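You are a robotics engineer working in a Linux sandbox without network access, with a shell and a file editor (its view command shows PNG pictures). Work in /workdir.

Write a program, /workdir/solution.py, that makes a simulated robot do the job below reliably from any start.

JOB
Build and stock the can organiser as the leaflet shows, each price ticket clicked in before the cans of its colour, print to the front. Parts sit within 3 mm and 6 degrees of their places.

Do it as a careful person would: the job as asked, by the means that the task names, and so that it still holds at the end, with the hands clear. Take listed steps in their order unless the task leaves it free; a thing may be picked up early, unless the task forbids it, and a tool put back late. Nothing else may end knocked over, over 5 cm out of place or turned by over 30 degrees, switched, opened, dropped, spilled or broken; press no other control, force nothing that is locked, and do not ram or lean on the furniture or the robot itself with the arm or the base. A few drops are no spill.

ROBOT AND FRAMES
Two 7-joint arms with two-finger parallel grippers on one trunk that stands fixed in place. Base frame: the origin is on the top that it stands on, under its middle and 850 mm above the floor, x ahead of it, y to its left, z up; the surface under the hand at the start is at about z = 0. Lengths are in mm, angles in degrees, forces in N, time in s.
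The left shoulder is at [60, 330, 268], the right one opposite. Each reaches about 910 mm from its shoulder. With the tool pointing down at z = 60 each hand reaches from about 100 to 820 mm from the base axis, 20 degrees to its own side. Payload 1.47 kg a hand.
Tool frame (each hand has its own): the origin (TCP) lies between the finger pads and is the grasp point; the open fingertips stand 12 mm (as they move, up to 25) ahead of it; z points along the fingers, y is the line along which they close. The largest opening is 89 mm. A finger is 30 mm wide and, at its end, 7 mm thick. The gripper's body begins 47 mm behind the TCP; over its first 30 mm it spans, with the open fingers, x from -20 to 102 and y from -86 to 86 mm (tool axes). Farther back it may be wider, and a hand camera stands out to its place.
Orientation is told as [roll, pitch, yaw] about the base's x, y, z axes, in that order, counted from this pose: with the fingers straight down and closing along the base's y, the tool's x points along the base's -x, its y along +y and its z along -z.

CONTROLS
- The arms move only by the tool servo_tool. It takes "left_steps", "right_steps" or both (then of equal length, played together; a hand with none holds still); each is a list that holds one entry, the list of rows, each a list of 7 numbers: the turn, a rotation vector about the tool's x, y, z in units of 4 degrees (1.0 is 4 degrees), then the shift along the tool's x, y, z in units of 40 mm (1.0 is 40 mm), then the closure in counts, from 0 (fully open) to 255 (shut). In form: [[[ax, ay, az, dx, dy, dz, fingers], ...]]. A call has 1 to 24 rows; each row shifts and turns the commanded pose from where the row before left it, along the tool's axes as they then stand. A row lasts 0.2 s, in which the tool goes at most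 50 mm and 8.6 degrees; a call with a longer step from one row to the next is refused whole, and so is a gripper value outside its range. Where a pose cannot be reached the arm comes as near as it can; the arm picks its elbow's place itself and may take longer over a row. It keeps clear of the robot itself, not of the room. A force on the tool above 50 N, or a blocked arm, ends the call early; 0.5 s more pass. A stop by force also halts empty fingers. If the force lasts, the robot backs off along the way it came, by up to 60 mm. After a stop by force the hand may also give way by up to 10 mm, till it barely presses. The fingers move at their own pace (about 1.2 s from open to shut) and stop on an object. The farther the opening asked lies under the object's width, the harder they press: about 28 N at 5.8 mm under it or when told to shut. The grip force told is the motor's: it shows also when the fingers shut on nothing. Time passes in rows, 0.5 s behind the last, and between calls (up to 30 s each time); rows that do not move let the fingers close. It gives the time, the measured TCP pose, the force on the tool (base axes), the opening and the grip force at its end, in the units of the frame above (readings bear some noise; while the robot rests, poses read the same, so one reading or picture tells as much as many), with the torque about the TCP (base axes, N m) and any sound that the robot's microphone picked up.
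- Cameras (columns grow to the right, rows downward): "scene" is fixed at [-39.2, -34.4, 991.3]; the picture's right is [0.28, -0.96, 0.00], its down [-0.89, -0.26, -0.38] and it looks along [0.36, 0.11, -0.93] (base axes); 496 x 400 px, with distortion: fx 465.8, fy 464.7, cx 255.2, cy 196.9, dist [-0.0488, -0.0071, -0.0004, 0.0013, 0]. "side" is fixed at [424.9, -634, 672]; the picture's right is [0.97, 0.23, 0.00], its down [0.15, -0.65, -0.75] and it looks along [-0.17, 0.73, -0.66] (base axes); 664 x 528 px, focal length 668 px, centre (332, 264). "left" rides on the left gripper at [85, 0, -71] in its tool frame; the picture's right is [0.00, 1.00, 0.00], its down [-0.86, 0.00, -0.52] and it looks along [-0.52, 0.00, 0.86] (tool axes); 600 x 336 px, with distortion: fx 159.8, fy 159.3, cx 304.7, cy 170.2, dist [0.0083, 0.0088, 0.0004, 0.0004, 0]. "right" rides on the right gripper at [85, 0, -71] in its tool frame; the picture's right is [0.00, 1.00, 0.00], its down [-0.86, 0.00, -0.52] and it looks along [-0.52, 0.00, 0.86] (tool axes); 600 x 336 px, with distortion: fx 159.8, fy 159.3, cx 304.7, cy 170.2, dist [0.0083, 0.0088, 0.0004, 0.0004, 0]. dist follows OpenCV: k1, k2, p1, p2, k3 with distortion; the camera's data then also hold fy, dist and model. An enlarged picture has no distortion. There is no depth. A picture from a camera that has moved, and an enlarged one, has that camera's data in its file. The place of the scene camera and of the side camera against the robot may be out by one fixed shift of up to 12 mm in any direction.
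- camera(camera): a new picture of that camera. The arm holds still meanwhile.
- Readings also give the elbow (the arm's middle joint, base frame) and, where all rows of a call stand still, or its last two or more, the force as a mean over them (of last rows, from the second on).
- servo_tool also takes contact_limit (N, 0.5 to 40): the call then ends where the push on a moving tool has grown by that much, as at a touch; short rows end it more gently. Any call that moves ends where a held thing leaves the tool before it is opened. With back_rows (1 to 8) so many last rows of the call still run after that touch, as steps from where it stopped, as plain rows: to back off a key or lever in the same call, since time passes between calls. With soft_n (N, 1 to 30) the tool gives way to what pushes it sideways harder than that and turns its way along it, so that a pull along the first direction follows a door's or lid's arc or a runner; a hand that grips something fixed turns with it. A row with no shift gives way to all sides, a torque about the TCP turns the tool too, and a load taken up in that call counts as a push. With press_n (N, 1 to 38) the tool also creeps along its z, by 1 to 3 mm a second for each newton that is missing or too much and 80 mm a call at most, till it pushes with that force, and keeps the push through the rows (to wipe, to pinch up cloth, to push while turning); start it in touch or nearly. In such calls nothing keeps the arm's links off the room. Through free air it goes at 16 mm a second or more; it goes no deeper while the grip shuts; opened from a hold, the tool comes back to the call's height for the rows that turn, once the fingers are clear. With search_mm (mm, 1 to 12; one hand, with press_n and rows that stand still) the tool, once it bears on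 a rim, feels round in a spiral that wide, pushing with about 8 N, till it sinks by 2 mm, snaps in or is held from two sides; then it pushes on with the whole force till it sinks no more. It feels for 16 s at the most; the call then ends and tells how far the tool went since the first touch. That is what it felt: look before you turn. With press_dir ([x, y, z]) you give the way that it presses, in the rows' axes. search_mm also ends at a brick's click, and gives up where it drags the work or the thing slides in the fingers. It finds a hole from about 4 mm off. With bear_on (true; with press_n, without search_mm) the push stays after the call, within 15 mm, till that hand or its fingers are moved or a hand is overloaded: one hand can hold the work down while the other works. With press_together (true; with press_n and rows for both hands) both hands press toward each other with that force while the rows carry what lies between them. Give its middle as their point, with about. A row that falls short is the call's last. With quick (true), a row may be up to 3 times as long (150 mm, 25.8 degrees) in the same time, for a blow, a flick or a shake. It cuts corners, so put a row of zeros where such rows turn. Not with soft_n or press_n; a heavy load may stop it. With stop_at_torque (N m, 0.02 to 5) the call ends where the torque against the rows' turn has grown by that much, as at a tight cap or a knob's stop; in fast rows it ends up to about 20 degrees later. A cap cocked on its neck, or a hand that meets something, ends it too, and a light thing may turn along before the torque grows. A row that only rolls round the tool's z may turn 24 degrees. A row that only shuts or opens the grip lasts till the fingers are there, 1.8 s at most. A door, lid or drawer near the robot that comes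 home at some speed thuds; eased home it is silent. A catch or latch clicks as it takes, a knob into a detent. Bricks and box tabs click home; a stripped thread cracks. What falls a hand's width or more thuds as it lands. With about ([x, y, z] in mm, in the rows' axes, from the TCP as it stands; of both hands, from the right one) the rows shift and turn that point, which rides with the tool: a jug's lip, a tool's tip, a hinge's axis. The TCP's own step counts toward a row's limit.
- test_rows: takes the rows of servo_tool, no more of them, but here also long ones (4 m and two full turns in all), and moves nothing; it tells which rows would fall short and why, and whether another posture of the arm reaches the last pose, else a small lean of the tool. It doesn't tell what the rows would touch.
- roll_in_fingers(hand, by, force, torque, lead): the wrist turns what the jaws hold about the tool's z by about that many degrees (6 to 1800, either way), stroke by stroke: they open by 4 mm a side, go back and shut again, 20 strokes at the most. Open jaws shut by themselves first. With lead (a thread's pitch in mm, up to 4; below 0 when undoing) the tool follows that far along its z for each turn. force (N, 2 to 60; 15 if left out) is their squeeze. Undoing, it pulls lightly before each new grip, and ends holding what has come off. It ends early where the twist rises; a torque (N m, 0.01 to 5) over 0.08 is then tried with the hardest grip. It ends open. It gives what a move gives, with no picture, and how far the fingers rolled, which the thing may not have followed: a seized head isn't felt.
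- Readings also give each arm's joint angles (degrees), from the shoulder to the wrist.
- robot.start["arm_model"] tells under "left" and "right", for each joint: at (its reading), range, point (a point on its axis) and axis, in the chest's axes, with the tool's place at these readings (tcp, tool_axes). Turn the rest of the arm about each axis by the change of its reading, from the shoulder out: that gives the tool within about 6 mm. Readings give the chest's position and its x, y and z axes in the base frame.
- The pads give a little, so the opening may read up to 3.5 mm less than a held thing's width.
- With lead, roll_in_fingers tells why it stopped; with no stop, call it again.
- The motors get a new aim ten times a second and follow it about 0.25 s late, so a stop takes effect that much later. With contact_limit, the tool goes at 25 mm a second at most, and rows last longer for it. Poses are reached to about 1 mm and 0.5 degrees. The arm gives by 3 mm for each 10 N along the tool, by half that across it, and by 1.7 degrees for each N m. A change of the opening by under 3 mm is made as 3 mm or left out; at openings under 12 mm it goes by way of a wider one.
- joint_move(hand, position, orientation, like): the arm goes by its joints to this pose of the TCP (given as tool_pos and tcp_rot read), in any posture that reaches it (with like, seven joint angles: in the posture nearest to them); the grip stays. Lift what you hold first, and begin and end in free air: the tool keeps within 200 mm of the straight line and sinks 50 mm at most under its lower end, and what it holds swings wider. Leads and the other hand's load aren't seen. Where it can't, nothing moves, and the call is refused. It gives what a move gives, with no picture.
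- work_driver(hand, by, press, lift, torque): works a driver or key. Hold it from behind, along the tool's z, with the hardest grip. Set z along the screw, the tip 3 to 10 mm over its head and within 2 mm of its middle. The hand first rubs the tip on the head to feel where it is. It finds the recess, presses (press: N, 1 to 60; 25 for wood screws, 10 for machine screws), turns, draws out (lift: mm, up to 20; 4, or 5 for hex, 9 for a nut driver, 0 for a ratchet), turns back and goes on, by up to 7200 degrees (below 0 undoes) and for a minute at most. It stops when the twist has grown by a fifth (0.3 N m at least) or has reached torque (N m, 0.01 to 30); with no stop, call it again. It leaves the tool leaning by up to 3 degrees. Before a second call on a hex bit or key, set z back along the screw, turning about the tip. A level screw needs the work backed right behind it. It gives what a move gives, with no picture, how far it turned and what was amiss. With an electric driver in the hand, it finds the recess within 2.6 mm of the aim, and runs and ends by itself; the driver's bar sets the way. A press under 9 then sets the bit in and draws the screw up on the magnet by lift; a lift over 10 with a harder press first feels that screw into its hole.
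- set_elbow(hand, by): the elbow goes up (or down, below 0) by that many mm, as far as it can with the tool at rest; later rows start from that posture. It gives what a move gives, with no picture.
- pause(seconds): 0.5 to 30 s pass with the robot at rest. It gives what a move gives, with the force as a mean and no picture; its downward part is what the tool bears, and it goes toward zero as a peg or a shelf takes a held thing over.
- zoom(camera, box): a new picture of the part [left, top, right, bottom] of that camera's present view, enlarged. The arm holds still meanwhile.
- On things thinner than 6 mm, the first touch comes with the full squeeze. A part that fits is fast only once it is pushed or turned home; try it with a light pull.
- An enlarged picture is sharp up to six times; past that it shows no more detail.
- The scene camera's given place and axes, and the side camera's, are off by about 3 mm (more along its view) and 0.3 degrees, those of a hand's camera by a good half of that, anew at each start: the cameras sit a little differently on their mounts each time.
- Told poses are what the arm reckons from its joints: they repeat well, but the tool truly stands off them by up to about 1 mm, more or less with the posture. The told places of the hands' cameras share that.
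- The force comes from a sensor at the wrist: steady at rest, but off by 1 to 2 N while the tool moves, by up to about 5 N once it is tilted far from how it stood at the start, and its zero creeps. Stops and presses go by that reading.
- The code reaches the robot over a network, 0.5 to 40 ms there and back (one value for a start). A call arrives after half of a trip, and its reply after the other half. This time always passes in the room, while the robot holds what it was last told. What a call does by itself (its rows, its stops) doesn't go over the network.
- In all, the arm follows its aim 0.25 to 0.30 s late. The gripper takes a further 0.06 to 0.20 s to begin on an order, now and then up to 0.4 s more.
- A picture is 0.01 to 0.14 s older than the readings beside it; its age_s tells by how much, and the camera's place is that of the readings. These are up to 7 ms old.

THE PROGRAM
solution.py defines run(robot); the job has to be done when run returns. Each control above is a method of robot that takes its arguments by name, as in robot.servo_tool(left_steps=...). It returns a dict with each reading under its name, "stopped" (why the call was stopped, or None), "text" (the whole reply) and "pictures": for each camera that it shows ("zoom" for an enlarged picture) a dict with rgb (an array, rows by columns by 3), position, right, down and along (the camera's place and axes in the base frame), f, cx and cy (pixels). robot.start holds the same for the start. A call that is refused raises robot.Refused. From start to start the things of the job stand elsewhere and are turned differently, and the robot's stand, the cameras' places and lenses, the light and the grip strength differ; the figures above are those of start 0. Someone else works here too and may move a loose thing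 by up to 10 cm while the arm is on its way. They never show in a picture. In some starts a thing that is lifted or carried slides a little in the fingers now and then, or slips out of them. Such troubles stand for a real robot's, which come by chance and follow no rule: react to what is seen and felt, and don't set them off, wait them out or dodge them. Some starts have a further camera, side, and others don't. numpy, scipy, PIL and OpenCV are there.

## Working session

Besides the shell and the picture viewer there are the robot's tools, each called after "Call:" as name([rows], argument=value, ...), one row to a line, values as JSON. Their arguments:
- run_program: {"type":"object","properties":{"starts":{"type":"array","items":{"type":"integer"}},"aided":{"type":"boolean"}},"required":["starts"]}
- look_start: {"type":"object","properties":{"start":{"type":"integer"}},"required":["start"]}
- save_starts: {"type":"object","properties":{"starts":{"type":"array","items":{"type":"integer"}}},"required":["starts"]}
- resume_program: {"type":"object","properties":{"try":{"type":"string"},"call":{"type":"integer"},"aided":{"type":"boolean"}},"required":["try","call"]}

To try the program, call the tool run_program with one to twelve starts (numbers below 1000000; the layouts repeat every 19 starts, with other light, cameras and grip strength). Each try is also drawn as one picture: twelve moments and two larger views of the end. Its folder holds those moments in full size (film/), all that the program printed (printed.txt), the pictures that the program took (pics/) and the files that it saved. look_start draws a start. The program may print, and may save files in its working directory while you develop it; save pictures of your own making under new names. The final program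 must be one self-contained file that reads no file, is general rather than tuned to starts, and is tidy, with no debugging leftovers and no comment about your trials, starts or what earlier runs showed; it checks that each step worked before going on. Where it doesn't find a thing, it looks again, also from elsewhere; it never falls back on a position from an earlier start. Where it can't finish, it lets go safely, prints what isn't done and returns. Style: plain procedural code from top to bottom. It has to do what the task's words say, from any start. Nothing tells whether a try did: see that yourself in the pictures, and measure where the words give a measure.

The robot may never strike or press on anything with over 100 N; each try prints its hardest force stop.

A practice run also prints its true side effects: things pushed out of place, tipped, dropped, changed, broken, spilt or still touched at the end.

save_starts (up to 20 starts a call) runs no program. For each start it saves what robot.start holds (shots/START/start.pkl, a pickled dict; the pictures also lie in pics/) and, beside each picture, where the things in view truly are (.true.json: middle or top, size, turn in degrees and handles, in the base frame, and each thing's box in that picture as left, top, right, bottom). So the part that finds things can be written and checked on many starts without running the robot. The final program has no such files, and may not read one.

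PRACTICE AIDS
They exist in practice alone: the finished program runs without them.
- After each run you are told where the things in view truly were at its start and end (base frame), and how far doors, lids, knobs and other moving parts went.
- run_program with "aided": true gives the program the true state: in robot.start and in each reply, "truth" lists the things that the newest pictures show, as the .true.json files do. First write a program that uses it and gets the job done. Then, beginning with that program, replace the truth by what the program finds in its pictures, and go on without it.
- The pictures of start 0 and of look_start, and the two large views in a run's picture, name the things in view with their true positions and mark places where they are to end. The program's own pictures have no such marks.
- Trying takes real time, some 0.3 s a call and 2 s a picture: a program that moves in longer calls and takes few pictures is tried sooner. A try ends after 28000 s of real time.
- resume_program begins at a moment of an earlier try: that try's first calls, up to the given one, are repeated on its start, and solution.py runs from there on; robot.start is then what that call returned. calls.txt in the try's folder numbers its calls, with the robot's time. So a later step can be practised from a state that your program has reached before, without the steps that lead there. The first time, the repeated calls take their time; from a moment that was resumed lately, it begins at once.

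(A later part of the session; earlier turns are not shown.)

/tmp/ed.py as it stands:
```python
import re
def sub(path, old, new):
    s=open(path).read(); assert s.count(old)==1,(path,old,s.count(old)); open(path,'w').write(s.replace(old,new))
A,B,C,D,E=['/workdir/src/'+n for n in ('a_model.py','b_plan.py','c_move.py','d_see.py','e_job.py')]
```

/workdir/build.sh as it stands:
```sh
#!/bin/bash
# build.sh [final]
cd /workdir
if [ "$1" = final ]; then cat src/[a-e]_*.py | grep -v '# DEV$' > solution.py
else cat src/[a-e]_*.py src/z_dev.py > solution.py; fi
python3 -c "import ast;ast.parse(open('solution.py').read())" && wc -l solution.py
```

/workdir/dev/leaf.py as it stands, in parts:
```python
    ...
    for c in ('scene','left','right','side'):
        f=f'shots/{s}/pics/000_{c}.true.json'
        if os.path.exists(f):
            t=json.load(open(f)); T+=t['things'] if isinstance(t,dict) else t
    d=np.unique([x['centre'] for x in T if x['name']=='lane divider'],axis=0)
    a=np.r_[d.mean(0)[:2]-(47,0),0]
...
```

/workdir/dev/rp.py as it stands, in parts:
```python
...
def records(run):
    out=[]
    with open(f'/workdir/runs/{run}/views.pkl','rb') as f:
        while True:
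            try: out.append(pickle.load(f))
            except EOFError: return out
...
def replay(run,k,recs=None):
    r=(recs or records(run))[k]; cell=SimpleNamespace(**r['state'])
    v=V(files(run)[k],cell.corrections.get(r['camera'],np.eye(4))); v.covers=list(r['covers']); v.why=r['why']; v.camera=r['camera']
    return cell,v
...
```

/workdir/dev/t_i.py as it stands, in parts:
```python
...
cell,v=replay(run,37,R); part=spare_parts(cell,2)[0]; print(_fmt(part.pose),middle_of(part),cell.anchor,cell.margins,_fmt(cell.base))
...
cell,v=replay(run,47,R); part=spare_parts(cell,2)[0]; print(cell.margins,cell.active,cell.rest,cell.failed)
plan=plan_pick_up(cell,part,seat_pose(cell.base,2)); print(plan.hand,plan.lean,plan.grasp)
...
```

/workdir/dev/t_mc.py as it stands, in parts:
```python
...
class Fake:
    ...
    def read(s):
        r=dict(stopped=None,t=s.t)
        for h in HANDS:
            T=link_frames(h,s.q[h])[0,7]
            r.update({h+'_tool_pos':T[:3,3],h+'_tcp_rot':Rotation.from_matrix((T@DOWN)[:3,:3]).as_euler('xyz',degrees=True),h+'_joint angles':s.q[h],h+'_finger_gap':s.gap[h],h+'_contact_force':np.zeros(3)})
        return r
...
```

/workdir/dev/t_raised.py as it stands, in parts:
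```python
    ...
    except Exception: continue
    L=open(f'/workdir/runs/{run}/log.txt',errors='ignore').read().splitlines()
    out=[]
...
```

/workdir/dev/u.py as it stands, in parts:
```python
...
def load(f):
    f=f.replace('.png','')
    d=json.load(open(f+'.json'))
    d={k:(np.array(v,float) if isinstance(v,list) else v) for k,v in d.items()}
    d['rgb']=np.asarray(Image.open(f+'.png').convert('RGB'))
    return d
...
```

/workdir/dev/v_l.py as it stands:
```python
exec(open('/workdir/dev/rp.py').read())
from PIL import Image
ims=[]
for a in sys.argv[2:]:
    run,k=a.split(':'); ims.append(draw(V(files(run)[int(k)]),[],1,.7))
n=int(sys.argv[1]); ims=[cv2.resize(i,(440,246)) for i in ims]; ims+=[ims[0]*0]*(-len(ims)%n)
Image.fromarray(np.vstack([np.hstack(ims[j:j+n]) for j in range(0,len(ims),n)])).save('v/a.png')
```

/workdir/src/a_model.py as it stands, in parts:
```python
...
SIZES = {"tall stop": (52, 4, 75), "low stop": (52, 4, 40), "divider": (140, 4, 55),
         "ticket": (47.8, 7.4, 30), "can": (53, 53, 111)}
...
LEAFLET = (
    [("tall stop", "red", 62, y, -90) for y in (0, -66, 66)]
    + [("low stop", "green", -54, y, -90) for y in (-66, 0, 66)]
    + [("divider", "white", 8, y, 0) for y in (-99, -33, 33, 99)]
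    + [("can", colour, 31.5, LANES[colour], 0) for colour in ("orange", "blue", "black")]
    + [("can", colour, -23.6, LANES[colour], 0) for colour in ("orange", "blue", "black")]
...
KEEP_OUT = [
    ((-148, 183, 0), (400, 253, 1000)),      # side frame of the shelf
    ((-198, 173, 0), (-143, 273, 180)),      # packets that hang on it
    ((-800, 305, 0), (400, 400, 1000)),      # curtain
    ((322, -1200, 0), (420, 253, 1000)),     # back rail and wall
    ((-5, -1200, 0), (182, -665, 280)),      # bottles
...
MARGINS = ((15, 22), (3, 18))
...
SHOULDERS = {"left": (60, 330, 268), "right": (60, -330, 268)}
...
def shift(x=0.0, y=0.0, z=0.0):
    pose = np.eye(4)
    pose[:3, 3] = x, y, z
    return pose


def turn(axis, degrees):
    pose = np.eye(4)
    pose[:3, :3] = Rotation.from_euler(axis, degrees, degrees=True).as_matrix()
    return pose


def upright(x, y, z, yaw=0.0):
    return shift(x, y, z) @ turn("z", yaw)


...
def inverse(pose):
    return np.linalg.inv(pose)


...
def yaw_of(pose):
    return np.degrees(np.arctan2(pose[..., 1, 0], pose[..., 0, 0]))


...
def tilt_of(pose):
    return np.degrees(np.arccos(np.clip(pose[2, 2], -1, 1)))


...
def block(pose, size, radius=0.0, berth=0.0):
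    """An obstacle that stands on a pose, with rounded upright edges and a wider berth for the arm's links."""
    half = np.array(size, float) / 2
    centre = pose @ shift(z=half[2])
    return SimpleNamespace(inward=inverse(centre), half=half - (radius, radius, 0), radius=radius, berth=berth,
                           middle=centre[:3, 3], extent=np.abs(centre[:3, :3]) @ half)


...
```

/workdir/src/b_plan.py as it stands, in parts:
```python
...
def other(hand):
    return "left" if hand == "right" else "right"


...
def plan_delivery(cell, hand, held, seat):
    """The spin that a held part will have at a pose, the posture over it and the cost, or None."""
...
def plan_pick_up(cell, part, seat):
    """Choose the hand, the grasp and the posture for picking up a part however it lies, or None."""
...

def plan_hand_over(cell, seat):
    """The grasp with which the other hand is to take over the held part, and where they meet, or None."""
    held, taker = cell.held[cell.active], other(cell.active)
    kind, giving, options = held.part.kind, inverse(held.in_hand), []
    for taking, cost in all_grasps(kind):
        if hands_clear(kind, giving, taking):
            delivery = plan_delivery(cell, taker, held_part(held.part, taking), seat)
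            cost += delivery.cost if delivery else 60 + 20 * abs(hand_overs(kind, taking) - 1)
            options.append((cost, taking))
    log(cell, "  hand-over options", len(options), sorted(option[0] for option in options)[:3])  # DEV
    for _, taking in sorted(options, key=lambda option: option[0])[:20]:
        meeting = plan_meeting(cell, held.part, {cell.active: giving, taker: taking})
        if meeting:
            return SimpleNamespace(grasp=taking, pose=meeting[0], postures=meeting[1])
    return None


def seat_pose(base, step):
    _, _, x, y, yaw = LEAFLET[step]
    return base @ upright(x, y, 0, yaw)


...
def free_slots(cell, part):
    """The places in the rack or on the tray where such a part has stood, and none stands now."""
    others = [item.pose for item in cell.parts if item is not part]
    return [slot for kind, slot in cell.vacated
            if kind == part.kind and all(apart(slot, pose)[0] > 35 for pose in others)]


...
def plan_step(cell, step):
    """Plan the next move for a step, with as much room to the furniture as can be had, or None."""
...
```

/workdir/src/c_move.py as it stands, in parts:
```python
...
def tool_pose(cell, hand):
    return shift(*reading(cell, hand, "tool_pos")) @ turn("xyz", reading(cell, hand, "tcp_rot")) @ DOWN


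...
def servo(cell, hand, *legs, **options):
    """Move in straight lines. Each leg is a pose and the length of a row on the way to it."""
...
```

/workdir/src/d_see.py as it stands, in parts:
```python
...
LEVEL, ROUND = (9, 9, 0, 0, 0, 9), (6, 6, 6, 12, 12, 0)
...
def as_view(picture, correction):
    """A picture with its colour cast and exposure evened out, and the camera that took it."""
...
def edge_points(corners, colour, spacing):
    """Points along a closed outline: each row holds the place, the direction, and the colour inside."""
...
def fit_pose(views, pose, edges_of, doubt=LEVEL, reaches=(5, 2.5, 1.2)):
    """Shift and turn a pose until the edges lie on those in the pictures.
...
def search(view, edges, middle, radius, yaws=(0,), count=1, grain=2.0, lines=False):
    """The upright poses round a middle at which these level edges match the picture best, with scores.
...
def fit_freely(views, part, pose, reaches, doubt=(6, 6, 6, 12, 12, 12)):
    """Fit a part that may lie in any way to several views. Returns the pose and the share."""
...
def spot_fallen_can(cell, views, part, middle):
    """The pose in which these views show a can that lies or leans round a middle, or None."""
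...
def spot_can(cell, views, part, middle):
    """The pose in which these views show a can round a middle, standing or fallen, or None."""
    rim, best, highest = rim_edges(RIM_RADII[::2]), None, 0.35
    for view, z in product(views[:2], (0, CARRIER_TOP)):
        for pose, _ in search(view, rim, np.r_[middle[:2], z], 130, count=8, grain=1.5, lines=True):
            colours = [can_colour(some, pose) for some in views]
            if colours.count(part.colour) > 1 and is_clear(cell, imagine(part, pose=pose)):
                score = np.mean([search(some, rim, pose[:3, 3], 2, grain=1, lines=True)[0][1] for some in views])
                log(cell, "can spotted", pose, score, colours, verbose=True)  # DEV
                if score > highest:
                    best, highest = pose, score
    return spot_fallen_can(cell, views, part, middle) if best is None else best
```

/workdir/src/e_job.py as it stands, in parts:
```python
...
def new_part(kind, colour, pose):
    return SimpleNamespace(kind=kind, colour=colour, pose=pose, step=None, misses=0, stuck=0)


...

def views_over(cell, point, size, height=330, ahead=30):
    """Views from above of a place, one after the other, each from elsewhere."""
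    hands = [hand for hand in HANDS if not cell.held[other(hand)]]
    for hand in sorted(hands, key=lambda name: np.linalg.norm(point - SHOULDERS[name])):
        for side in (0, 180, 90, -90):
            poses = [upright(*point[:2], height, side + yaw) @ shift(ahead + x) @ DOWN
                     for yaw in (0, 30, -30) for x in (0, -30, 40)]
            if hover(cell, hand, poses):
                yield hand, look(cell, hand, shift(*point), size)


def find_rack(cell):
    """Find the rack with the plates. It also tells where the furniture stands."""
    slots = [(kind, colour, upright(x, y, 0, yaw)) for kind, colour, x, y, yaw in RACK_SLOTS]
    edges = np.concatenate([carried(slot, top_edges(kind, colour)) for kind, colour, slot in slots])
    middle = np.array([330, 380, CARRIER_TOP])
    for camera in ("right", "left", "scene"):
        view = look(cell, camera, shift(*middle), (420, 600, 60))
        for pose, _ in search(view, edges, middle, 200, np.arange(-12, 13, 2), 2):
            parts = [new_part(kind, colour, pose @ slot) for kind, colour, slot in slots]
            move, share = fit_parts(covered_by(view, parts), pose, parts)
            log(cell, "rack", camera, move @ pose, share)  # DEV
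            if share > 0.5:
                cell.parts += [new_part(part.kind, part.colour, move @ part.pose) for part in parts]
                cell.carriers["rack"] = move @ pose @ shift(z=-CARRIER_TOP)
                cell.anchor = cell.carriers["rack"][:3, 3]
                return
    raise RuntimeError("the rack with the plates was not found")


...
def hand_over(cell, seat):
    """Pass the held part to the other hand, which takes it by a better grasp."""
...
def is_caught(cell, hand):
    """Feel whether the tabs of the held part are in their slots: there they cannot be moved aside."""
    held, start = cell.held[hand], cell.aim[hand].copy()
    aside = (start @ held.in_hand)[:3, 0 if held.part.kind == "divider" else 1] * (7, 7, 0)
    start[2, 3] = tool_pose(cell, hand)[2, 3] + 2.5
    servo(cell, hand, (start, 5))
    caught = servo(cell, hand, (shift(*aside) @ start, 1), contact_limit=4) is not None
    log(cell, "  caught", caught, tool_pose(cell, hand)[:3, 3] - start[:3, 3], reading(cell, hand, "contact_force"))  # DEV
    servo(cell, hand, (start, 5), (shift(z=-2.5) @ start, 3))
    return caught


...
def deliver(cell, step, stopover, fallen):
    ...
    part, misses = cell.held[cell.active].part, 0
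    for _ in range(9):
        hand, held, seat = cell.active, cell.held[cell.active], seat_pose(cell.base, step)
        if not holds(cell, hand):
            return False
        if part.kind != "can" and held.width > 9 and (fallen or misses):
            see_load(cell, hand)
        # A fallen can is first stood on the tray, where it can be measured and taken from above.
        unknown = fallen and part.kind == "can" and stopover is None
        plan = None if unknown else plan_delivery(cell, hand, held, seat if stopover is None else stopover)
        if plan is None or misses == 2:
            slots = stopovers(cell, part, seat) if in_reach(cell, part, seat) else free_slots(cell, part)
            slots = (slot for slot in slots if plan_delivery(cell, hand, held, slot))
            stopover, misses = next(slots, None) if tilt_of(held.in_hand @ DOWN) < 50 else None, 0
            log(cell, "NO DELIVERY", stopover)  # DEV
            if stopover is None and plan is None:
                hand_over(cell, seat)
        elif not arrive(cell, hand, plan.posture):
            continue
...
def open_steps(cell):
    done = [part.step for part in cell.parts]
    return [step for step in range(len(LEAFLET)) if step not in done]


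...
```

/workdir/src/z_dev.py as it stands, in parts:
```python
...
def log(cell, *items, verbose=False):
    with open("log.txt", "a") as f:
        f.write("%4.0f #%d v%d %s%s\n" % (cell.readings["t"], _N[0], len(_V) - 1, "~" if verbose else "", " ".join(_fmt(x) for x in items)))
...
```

View /workdir/v/a.png

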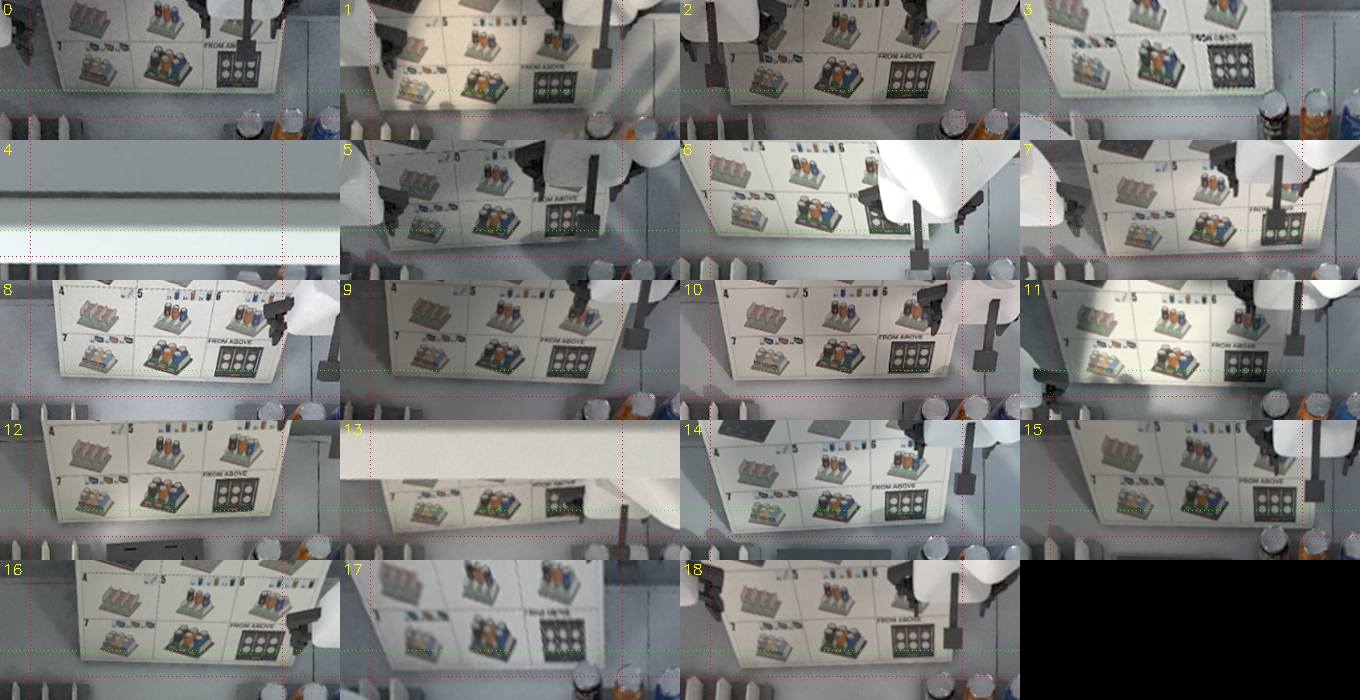

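```bash
cd /workdir && cat dev/t_shove.py; cat > dev/leaf2.py <<'E'
from dev.rp import *
from dev.u import proj
QUIET[0]=True
W,H=420,297
corners=np.array([(-W/2,0,0),(-W/2,0,H),(W/2,0,H),(W/2,0,0)],float)
tiles=[]
for s in range(19):
    T=[]
    for c in ('scene','left','right','side'):
        f=f'shots/{s}/pics/000_{c}.true.json'
        if os.path.exists(f):
            t=json.load(open(f)); T+=t['things'] if isinstance(t,dict) else t
    d=np.unique([x['centre'] for x in T if x['name']=='lane divider'],axis=0)
    a=np.r_[d.mean(0)[:2]-(47,0),0]
    views=[]
    for c in ('scene','left','right','side'):
        f=f'shots/{s}/pics/000_{c}.png'
        if not os.path.exists(f): continue
        p=load(f)
        if 'dist' in p:
            K=np.array([[p['f'],0,p['cx']],[0,p.get('fy',p['f']),p['cy']],[0,0,1]]);K2=K.copy();K2[1,1]=p['f']
            p['rgb']=cv2.undistort(p['rgb'],K,p['dist'],None,K2)
        v=as_view(p,np.eye(4)); v.rgb=p['rgb']; views.append(v)
    e=edge_points(corners,'white',10)
    fits=[fit_pose(views,upright(*(a+(x,y,0)),-90)@turn('x',-25),lambda v,t:e,(30,30,3,5,0.5,4),(25,12,6,4)) for x in (160,185) for y in (-230,-260,-290)]
    pose,sh=max(fits,key=lambda f:f[1])
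    print(s,pose[:3,3]-a,round(yaw_of(pose)+90,1),round(tilt_of(pose),1),round(sh,2))
E
python3 dev/leaf2.py
```

```text
from dev.rp import *
for run in sys.argv[1:]:
    R=records(run); cell=SimpleNamespace(**R[-1]['state']); step=open_steps(cell)[0]
    if len(cell.parts)<len(LEAFLET):
        pose=upright(352.5,-26.7,37.1,-6)@turn('y',90)@shift(z=-55.5) if '106' in run else upright(472,58,27,-90)@turn('y',90)@shift(z=-55.5)
        cell.parts.append(new_part('can',LEAFLET[step][1],pose))
    t=time.time(); plan=plan_step(cell,step)
    print(run,step,plan and (plan.hand,plan.lean,plan.cost,cell.margins),'cpu %.0f'%(time.time()-t))
0 [ 185.55 -282.28    5.04] -0.3 29.9 0.37
1 [ 159.61 -219.73    9.37] 1.1 30.6 0.56
2 [ 161.3  -250.91    5.13] 0.6 29.9 0.5
3 [ 183.69 -234.83    7.58] 0.8 31.0 0.47
4 [ 151.89 -223.46   13.39] -1.6 30.8 0.37
5 [ 166.65 -262.46   16.23] 2.6 30.9 0.52
6 [ 178.05 -238.99   14.55] -1.0 30.0 0.48
7 [ 152.81 -316.74   10.02] 1.3 31.3 0.37
8 [ 177.07 -268.32   11.36] -2.1 30.3 0.55
9 [ 174.95 -253.55    5.64] -2.7 29.5 0.44
10 [ 178.16 -264.25   12.13] 0.6 31.8 0.38
11 [ 167.9  -257.14   13.04] -1.3 30.1 0.34
12 [ 177.1  -260.62   11.38] 2.1 31.1 0.49
13 [ 168.87 -257.99    2.86] 4.1 23.1 0.37
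14 [ 165.71 -254.27    1.81] 2.6 30.6 0.44
15 [ 161.23 -316.89   10.89] -0.6 30.0 0.52
16 [ 173.83 -305.39    3.61] -1.1 30.3 0.53
17 [ 168.54 -257.45    3.44] -0.2 30.8 0.39
18 [ 164.34 -261.66   15.07] 2.1 30.2 0.44
```

```bash
cd /workdir && export OMP_NUM_THREADS=1 OPENBLAS_NUM_THREADS=1 && cat > dev/t_leaf.py <<'E'
import dev.rp as rp
from dev.rp import *
LEAF={0:(183,-282,-.3),1:(154,-220,1),2:(158,-251,.6),3:(179,-235,.8),4:(150,-240,-1.6),5:(160,-262,2.6),6:(172,-239,-1),7:(148,-330,1.3),8:(171,-268,-2),9:(172,-254,-2.7),10:(172,-264,.6),11:(162,-257,-1.3),12:(172,-261,2.1),13:(170,-258,3),14:(163,-254,2.6),15:(157,-325,-.6),16:(171,-305,-1.1),17:(166,-257,0),18:(158,-262,2.1)}
mode=sys.argv[1]
rp.KEEP_OUT[:]=rp.KEEP_OUT[:7]
old=rp.furniture_blocks
for run in sys.argv[2:]:
    x,y,yaw=LEAF[int(run.split('start')[1])%19] if mode=='true' else (143,-270,0)
    def fb(cell,margin=0):
        if cell.anchor is None: return []
        pose=upright(*(cell.anchor+(x,y,0)),yaw)@turn('y',30)@shift(60,0,-40)
        return old(cell,margin)+[block(pose,(120+2*margin,(420 if mode=='true' else 560)+2*margin,340+margin),berth=8)]
    rp.furniture_blocks=fb
    R=records(run); cell=SimpleNamespace(**R[-1]['state']); step=open_steps(cell)[0]
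    L=open(f'runs/{run}/log.txt',errors='ignore').read()
    if len(cell.parts)<len(LEAFLET):
        # redo the last search
        ks=[k for k in range(len(R)-4,len(R))]; views=[replay(run,k,R)[1] for k in ks]
        import re
        m=re.findall(r'LOST (tall stop|low stop|divider|can|ticket) (\w+) <(\S+) (\S+) ([^|]+)\|([^>]+)>',L)[-1]
        part=new_part(m[0],m[1],upright(*map(float,m[2:])))
        mid=np.r_[np.mean([SimpleNamespace(**R[k]['state']).aim[R[k]['camera']][:2,3] for k in ks],0),110 if m[0]=='can' else 16]
        part.pose=(spot_can if m[0]=='can' else spot_part)(cell,views,part,mid)
        if part.pose is None: print(run,'not found'); continue
        cell.parts.append(part); step=open_steps(cell)[0]
    t=time.time(); plan=plan_step(cell,step)
    print(run,step,plan and (plan.hand,plan.lean,plan.cost,cell.margins),'cpu %.0f'%(time.time()-t),flush=True)
E
(python3 dev/t_leaf.py env 041_start110 041_start102 041_start109 041_start123 > /tmp/l1.txt 2>&1 &); python3 dev/t_leaf.py true 041_start110 041_start102 041_start109 041_start123 2>&1 | cut -c1-200; sleep 20; echo; cut -c1-200 /tmp/l1.txt
```

```text
can spotted <520.6 45.8 0.0|0.0> 0.13 (black black black black)
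can spotted <480.1 138.8 0.0|0.0> 0.13 (black black black black)
can spotted <520.6 68.3 0.0|0.0> 0.17 (black black black black)
can spotted <483.1 89.3 0.0|0.0> 0.11 (black black black black)
can spotted <517.6 158.3 0.0|0.0> 0.14 (black black black black)
can spotted <513.1 44.3 16.0|0.0> 0.17 (black black black black)
can spotted <478.6 89.3 16.0|0.0> 0.14 (black black black black)
can spotted <513.1 66.8 16.0|0.0> 0.19 (black black black black)
can spotted <472.6 131.3 16.0|0.0> 0.08 (black black black black)
can spotted <516.1 83.3 0.0|0.0> 0.15 (black black black black)
can spotted <517.6 116.3 0.0|0.0> 0.18 (black black black black)
can spotted <517.6 108.8 16.0|0.0> 0.21 (black black black black)
can spotted <519.1 81.8 16.0|0.0> 0.17 (black black black black)
fallen can black (((510.4 138.5 33.3) 96.7 0.56  (black black black black)) ((510.4 138.5 33.3) 96.7 0.56  (black black black black)))
  shove 170 (0.06 -1.00 0.00) None
  shove 185 (0.06 -1.00 0.00) None
  shove 200 (0.06 -1.00 0.00) None
  shove 215 (0.06 -1.00 0.00) None
  shove 230 (0.06 -1.00 0.00) None
  shove 170 (0.06 -1.00 0.00) (left 40.0)
041_start110 15 ('left', 'shove', np.float64(15.787574172133608), (3, 18)) cpu 36
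  shove 215 (0.21 -0.98 0.00) None
  shove 230 (0.21 -0.98 0.00) None
041_start102 13 None cpu 26
spotted tall stop red <409.1 42.3 22.0|-89.4> 0.89 tilt 90.6  (0.89 0.88 0.87 0.51 0.32 0.29 0.25 0.23 0.21 0.16 0.14 0.10 0.08 0.87 0.87 0.87 0.88 0.10)
  drag path pushing ((0 0) (-12 0) (-24 0)) None
  drag path pushing ((0 0) (-12 -12) (-24 -24)) None
  drag path pushing ((0 0) (0 -12) (-12 -24) (-24 -36)) None
  drag path drawing ((0 0) (-12 0) (-24 0)) (left 0.00)
041_start109 1 ('left', 'drawing', np.float64(11.048167591238713), (3, 18)) cpu 9
041_start123 1 None cpu 0

can spotted <520.6 45.8 0.0|0.0> 0.13 (black black black black)
can spotted <480.1 138.8 0.0|0.0> 0.13 (black black black black)
can spotted <520.6 68.3 0.0|0.0> 0.17 (black black black black)
can spotted <483.1 89.3 0.0|0.0> 0.11 (black black black black)
can spotted <517.6 158.3 0.0|0.0> 0.14 (black black black black)
can spotted <513.1 44.3 16.0|0.0> 0.17 (black black black black)
can spotted <478.6 89.3 16.0|0.0> 0.14 (black black black black)
can spotted <513.1 66.8 16.0|0.0> 0.19 (black black black black)
can spotted <472.6 131.3 16.0|0.0> 0.08 (black black black black)
can spotted <516.1 83.3 0.0|0.0> 0.15 (black black black black)
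can spotted <517.6 116.3 0.0|0.0> 0.18 (black black black black)
can spotted <517.6 108.8 16.0|0.0> 0.21 (black black black black)
can spotted <519.1 81.8 16.0|0.0> 0.17 (black black black black)
fallen can black (((510.4 138.5 33.3) 96.7 0.56  (black black black black)) ((510.4 138.5 33.3) 96.7 0.56  (black black black black)))
  shove 215 (0.06 -1.00 0.00) None
  shove 230 (0.06 -1.00 0.00) None
  shove 185 (0.06 -1.00 0.00) None
  shove 200 (0.06 -1.00 0.00) None
  shove 215 (0.06 -1.00 0.00) None
  shove 230 (0.06 -1.00 0.00) None
041_start110 15 None cpu 42
  shove 230 (0.21 -0.98 0.00) None
041_start102 13 None cpu 25
spotted tall stop red <409.1 42.3 22.0|-89.4> 0.89 tilt 90.6  (0.89 0.88 0.87 0.51 0.32 0.29 0.25 0.23 0.21 0.14 0.10 0.08 0.87 0.87 0.87 0.88 0.10)
041_start109 1 None cpu 6
041_start123 1 None cpu 0
```

```bash
cd /workdir && export OMP_NUM_THREADS=1 OPENBLAS_NUM_THREADS=1 && python3 - <<'E'
exec(open('/tmp/ed.py').read())
sub(E,'''    held, start = cell.held[hand], cell.aim[hand].copy()
    aside = (start @ held.in_hand)[:3, 0 if held.part.kind == "divider" else 1] * (7, 7, 0)
    start[2, 3] = tool_pose(cell, hand)[2, 3] + 2.5
    servo(cell, hand, (start, 5))
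''','''    held, bottom = cell.held[hand], tool_pose(cell, hand)[2, 3]
    aside = held.part.pose[:3, 0 if held.part.kind == "divider" else 1] * (7, 7, 0)
    # Friction would pass for a slot, so the hand first rises until the part has really come clear.
    for _ in range(4):
        if tool_pose(cell, hand)[2, 3] < bottom + 1:
            servo(cell, hand, (shift(z=2.5) @ cell.aim[hand], 5))
    start = cell.aim[hand] = tool_pose(cell, hand)
''')
sub(E,'''    servo(cell, hand, (start, 5), (shift(z=-2.5) @ start, 3))
''','''    servo(cell, hand, (start, 5), (shift(z=bottom - start[2, 3]) @ start, 3))
''')
sub(E,'''        unknown = fallen and part.kind == "can" and stopover is None
        plan = None if unknown else plan_delivery(cell, hand, held, seat if stopover is None else stopover)
''','''        on_tray = free_slots(cell, part) if fallen and part.kind == "can" and stopover is None else []
        on_tray.sort(key=lambda slot: np.linalg.norm(slot[:3, 3] - SHOULDERS[other(hand)]))
        plan = None if on_tray else plan_delivery(cell, hand, held, seat if stopover is None else stopover)
''')
sub(E,'''                hand_over(cell, seat)
''','''                hand_over(cell, on_tray[0] if on_tray else seat)
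''')
E
cat > dev/t_lean.py <<'E'
from dev.rp import *
import re
QUIET[0]=True
for run in sys.argv[1:]:
    run=os.path.basename(run)
    L=open(f'runs/{run}/log.txt',errors='ignore').read().splitlines(); R=None; seen={}
    for l in L:
        m=re.search(r'LOST can (\w+)',l)
        if m: colour=m.group(1)
        m=re.search(r' v(\d+) ~can spotted <(\S+) (\S+) ([^|]+)\|[^>]+> (\S+)',l)
        if m and float(m.group(5))>max(0.35,seen.get(int(m.group(1)),(0,))[0]): seen[int(m.group(1))]=(float(m.group(5)),colour,upright(*map(float,m.group(2,3,4))))
    for k,(sc,colour,pose) in list(seen.items())[:5]:
        R=R or records(run)
        ks=[j for j in range(k-3,k+1) if R[j]['why']=='views_over']
        views=[replay(run,j,R)[1] for j in ks]; part=new_part('can',colour,pose); out=[]
        for reaches in ((8,4,2),(8,4,2),(6,3,1.5),(3,1.2)):
            pose,share=fit_freely(views,part,pose,reaches,ROUND); out.append('%.0f/%.2f'%(tilt_of(pose),share))
        print(run,k,len(ks),colour,sc,out,pose[:3,3],flush=True)
E
python3 dev/t_lean.py runs/041_* runs/040_*
```

```text
041_start113 72 4 blue 0.44 ['2/0.21', '6/0.25', '6/0.31', '6/0.32'] [201.2  -25.44   6.19]
041_start113 83 4 blue 0.52 ['1/0.20', '2/0.22', '2/0.20', '2/0.21'] [195.81 -24.16  17.36]
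041_start113 108 4 blue 0.45 ['8/0.20', '11/0.23', '12/0.24', '12/0.27'] [177.17 -35.95  -1.98]
041_start113 114 4 blue 0.43 ['4/0.22', '5/0.24', '5/0.24', '5/0.24'] [191.75 -15.6   11.47]
041_start113 120 4 blue 0.44 ['8/0.21', '8/0.20', '8/0.20', '7/0.19'] [177.92 -18.61   3.42]
041_start122 101 4 blue 0.58 ['0/0.43', '0/0.43', '0/0.42', '0/0.42'] [379.84  -9.55  13.44]
041_start122 107 4 blue 0.56 ['0/0.42', '1/0.40', '0/0.41', '0/0.42'] [380.45  -8.73  12.86]
```

```bash
cd /workdir && export OMP_NUM_THREADS=1 OPENBLAS_NUM_THREADS=1 && python3 dev/v_l.py 4 041_start113:69 041_start113:70 041_start113:71 041_start113:72 041_start113:105 041_start113:106 041_start113:107 041_start113:108 >/dev/null; cat >> dev/t_lean.py <<'E'
        top=shift(z=111)
        fits=[fit_freely(views,part,shift(z=dz)@part.pose@top@turn('yz',(20,yaw))@inverse(top),(8,4,2),ROUND) for yaw in range(0,360,60) for dz in (0,15)]
        fits.sort(key=lambda f:-f[1])
        fits=[fit_freely(views,part,p,(6,3,1.5,1.2),ROUND) for p,_ in fits[:3]]
        print('    ',['%.0f/%.2f'%(tilt_of(p),s) for p,s in fits],fits[0][0][:3,3])
        p=spot_fallen_can(replay(run,k,R)[0],views,part,np.r_[part.pose[:2,3],110])
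        print('    fallen',p is not None and (tilt_of(p),p[:3,3]))
E
python3 dev/t_lean.py runs/041_start113 runs/041_start122
```

```text
041_start113 72 4 blue 0.44 ['2/0.21', '6/0.25', '6/0.31', '6/0.32'] [201.2  -25.44   6.19]
     ['20/0.33', '20/0.32', '18/0.25'] [169.47 -51.05   5.37]
    fallen False
041_start113 83 4 blue 0.52 ['1/0.20', '2/0.22', '2/0.20', '2/0.21'] [195.81 -24.16  17.36]
     ['20/0.36', '19/0.37', '21/0.26'] [172.67 -54.6    5.6 ]
    fallen False
041_start113 108 4 blue 0.45 ['8/0.20', '11/0.23', '12/0.24', '12/0.27'] [177.17 -35.95  -1.98]
     ['21/0.29', '21/0.29', '19/0.21'] [171.91 -56.23   6.25]
    fallen False
041_start113 114 4 blue 0.43 ['4/0.22', '5/0.24', '5/0.24', '5/0.24'] [191.75 -15.6   11.47]
     ['20/0.34', '20/0.35', '13/0.28'] [179.37 -57.4    5.65]
    fallen False
041_start113 120 4 blue 0.44 ['8/0.21', '8/0.20', '8/0.20', '7/0.19'] [177.92 -18.61   3.42]
     ['21/0.35', '23/0.33', '18/0.26'] [173.7  -57.28   6.13]
    fallen False
041_start122 101 4 blue 0.58 ['0/0.43', '0/0.43', '0/0.42', '0/0.42'] [379.84  -9.55  13.44]
     ['1/0.43', '21/0.29', '21/0.29'] [379.84  -9.56  13.46]
    fallen False
041_start122 107 4 blue 0.56 ['0/0.42', '1/0.40', '0/0.41', '0/0.42'] [380.45  -8.73  12.86]
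     ['0/0.40', '22/0.28', '22/0.28'] [380.49  -8.73  12.88]
    fallen False
```

View /workdir/v/a.png

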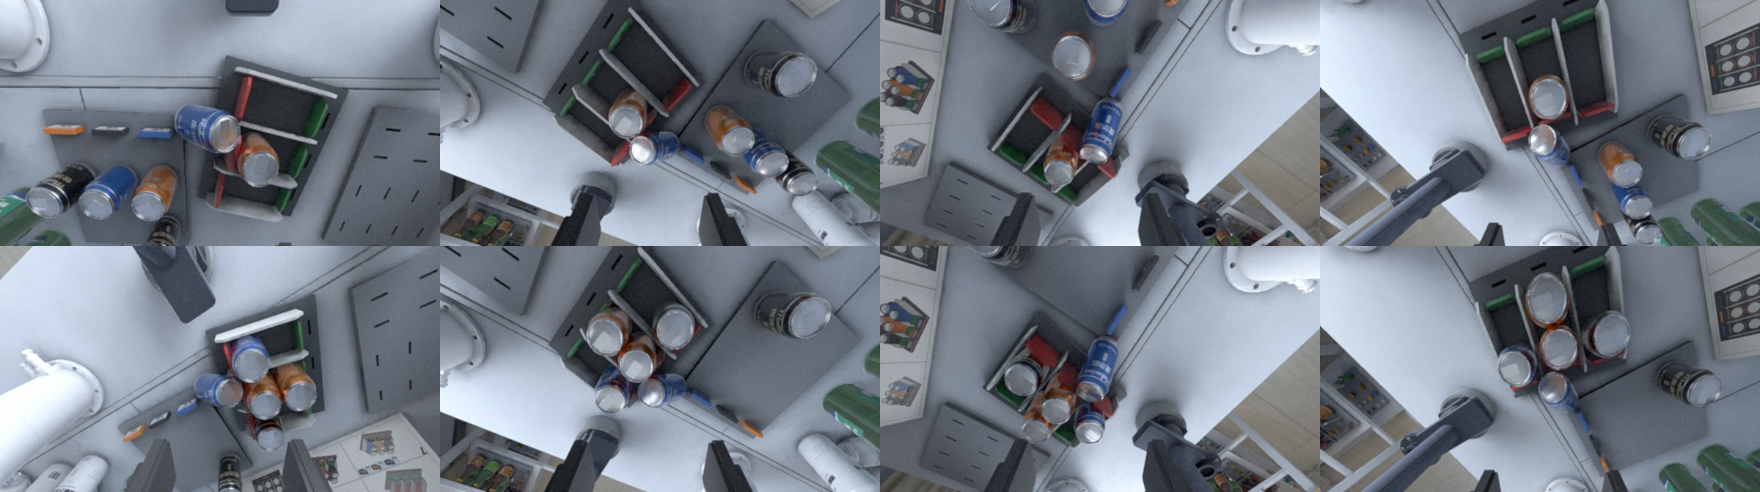

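```bash
cd /workdir && export OMP_NUM_THREADS=1 OPENBLAS_NUM_THREADS=1 && python3 - <<'E'
exec(open('/tmp/ed.py').read())
sub(D,'''    return spot_fallen_can(cell, views, part, middle) if best is None else best
''','''    if best is None:
        return spot_fallen_can(cell, views, part, middle)
    # A can that has its lid on top but could not be gripped may lean against something.
    top = shift(z=SIZES["can"][2])
    starts = [best @ top @ turn("yz", (20, yaw)) @ inverse(top) for yaw in range(0, 360, 45) if part.misses]
    fits = [fit_freely(views, part, pose, (8, 4, 2, 1.2), ROUND) for pose in starts + [best]]
    pose, _ = max(fits, key=lambda fit: fit[1])
    log(cell, "can lean", [(tilt_of(fit[0]), fit[1]) for fit in fits])  # DEV
    return pose if starts and tilt_of(pose) > 8 else best
''')
E
cat > dev/t_lean2.py <<'E'
from dev.rp import *
for run,k in (('041_start113',72),('041_start113',83),('041_start113',108),('041_start113',114),('041_start122',101)):
    R=records(run); views=[replay(run,j,R)[1] for j in range(k-3,k+1)]; cell=replay(run,k,R)[0]
    part=new_part('can','blue',upright(190,-25,0) if '113' in run else upright(380,-10,16)); part.misses=1
    t=time.time(); part.pose=spot_can(cell,views,part,np.r_[part.pose[:2,3],110]); cell.parts.append(part)
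    for cell.margins in MARGINS:
        plan=plan_pick_up(cell,part,seat_pose(cell.base,open_steps(cell)[0]))
        if plan: break
    print(run,k,round(tilt_of(part.pose)),plan and (plan.hand,plan.lean,plan.cost),'%.1f s'%(time.time()-t))
E
python3 dev/t_lean2.py | grep -v "can spotted" | cut -c1-220; ./build.sh; (python3 dev/t_mc.py 1900 1910 > /tmp/m1.txt 2>&1 &); python3 dev/t_mc.py 1910 1919 | tail -12 | cut -c1-160; sleep 30; tail -12 /tmp/m1.txt | cut -c1-160
```

```text
can lean ((13.5 0.19) (20.4 0.26) (25.8 0.28) (20.9 0.23) (21.9 0.23) (23.0 0.18) (15.8 0.16) (16.6 0.19) (2.5 0.22))
041_start113 72 26 ('right', ('fallen', np.float64(19.524730071567554), 0, np.int64(53), np.float64(5.503712669412711), 152), np.float64(32.92031142731542)) 7.7 s
can lean ((12.4 0.18) (21.3 0.26) (23.7 0.30) (15.1 0.23) (19.4 0.27) (20.8 0.23) (17.2 0.20) (17.1 0.20) (1.6 0.19))
041_start113 83 24 ('right', ('fallen', np.float64(21.31825463459317), 0, np.int64(53), np.float64(6.741005289645963), 128), np.float64(33.83547070600486)) 7.4 s
can lean ((12.1 0.21) (20.5 0.31) (26.0 0.26) (22.3 0.26) (23.6 0.28) (15.1 0.22) (13.2 0.28) (25.6 0.26) (9.1 0.21))
041_start113 108 20 ('left', ('fallen', np.float64(30.142190841253786), 0, np.int64(53), np.float64(7.6432020305014285), 60), np.float64(44.15145154169235)) 5.8 s
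can lean ((12.8 0.28) (21.5 0.27) (18.4 0.39) (14.5 0.26) (18.4 0.28) (17.9 0.18) (25.5 0.23) (24.2 0.21) (3.8 0.21))
041_start113 114 18 ('left', ('fallen', np.float64(27.82372770352857), 0, np.int64(53), np.float64(7.2960812460956275), 120), np.float64(38.80844555671011)) 9.7 s
can lean ((18.1 0.19) (17.5 0.12) (17.1 0.13) (25.3 0.19) (20.4 0.18) (24.4 0.17) (22.9 0.17) (22.3 0.28) (0.49 0.42))
041_start122 101 0 ('left', ('fallen', np.float64(0.0), 0, np.int64(53), np.float64(54.23519106485534), 148), np.float64(20.013051441003725)) 2.5 s
2512 solution.py
1910 ok near 60 60 60 53 45 slid 26 x1 maxcost 20 tight 0 stopovers 0 t 423 cpu 12 [] []
1911 ok near 60 60 42 55 43 slid 0 x0 maxcost 17 tight 0 stopovers 0 t 417 cpu 11 [] []
1912 ok near 60 60 50 55 57 slid -26 x1 maxcost 16 tight 0 stopovers 0 t 457 cpu 21 [] []
1913 ok near 60 30 43 58 42 slid 0 x0 maxcost 22 tight 0 stopovers 0 t 460 cpu 24 [] []
1914 ok near 60 60 47 60 40 slid 0 x0 maxcost 21 tight 0 stopovers 0 t 455 cpu 18 [] []
1915 ok near 60 60 60 55 42 slid 0 x0 maxcost 15 tight 0 stopovers 0 t 390 cpu 13 [] []
1916 ok near 60 60 60 58 39 slid 0 x0 maxcost 20 tight 0 stopovers 0 t 450 cpu 22 [] []
1917 ok near 60 60 60 59 43 slid 46 x1 maxcost 18 tight 0 stopovers 0 t 425 cpu 13 [] []
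1918 ok near 60 60 31 58 56 slid 0 x0 maxcost 26 tight 0 stopovers 1 t 489 cpu 28 [] []
1900 ok near 60 60 32 56 46 slid 0 x0 maxcost 25 tight 1 stopovers 2 t 481 cpu 48 [] []
1901 ok near 60 60 25 56 46 slid 0 x0 maxcost 28 tight 1 stopovers 1 t 471 cpu 31 [] []
1902 ok near 60 60 25 52 43 slid 0 x0 maxcost 16 tight 1 stopovers 1 t 489 cpu 28 [] []
1903 ok near 60 60 60 60 37 slid 46 x1 maxcost 23 tight 0 stopovers 0 t 423 cpu 14 [] []
1904 ok near 60 60 60 58 38 slid 71 x1 maxcost 20 tight 0 stopovers 0 t 424 cpu 16 [] []
1905 ok near 60 60 48 56 59 slid 0 x0 maxcost 16 tight 0 stopovers 0 t 436 cpu 18 [] []
1906 ok near 60 60 60 58 36 slid 26 x1 maxcost 15 tight 0 stopovers 0 t 413 cpu 13 [] []
1907 ok near 60 60 48 60 39 slid 0 x0 maxcost 20 tight 0 stopovers 0 t 445 cpu 16 [] []
```

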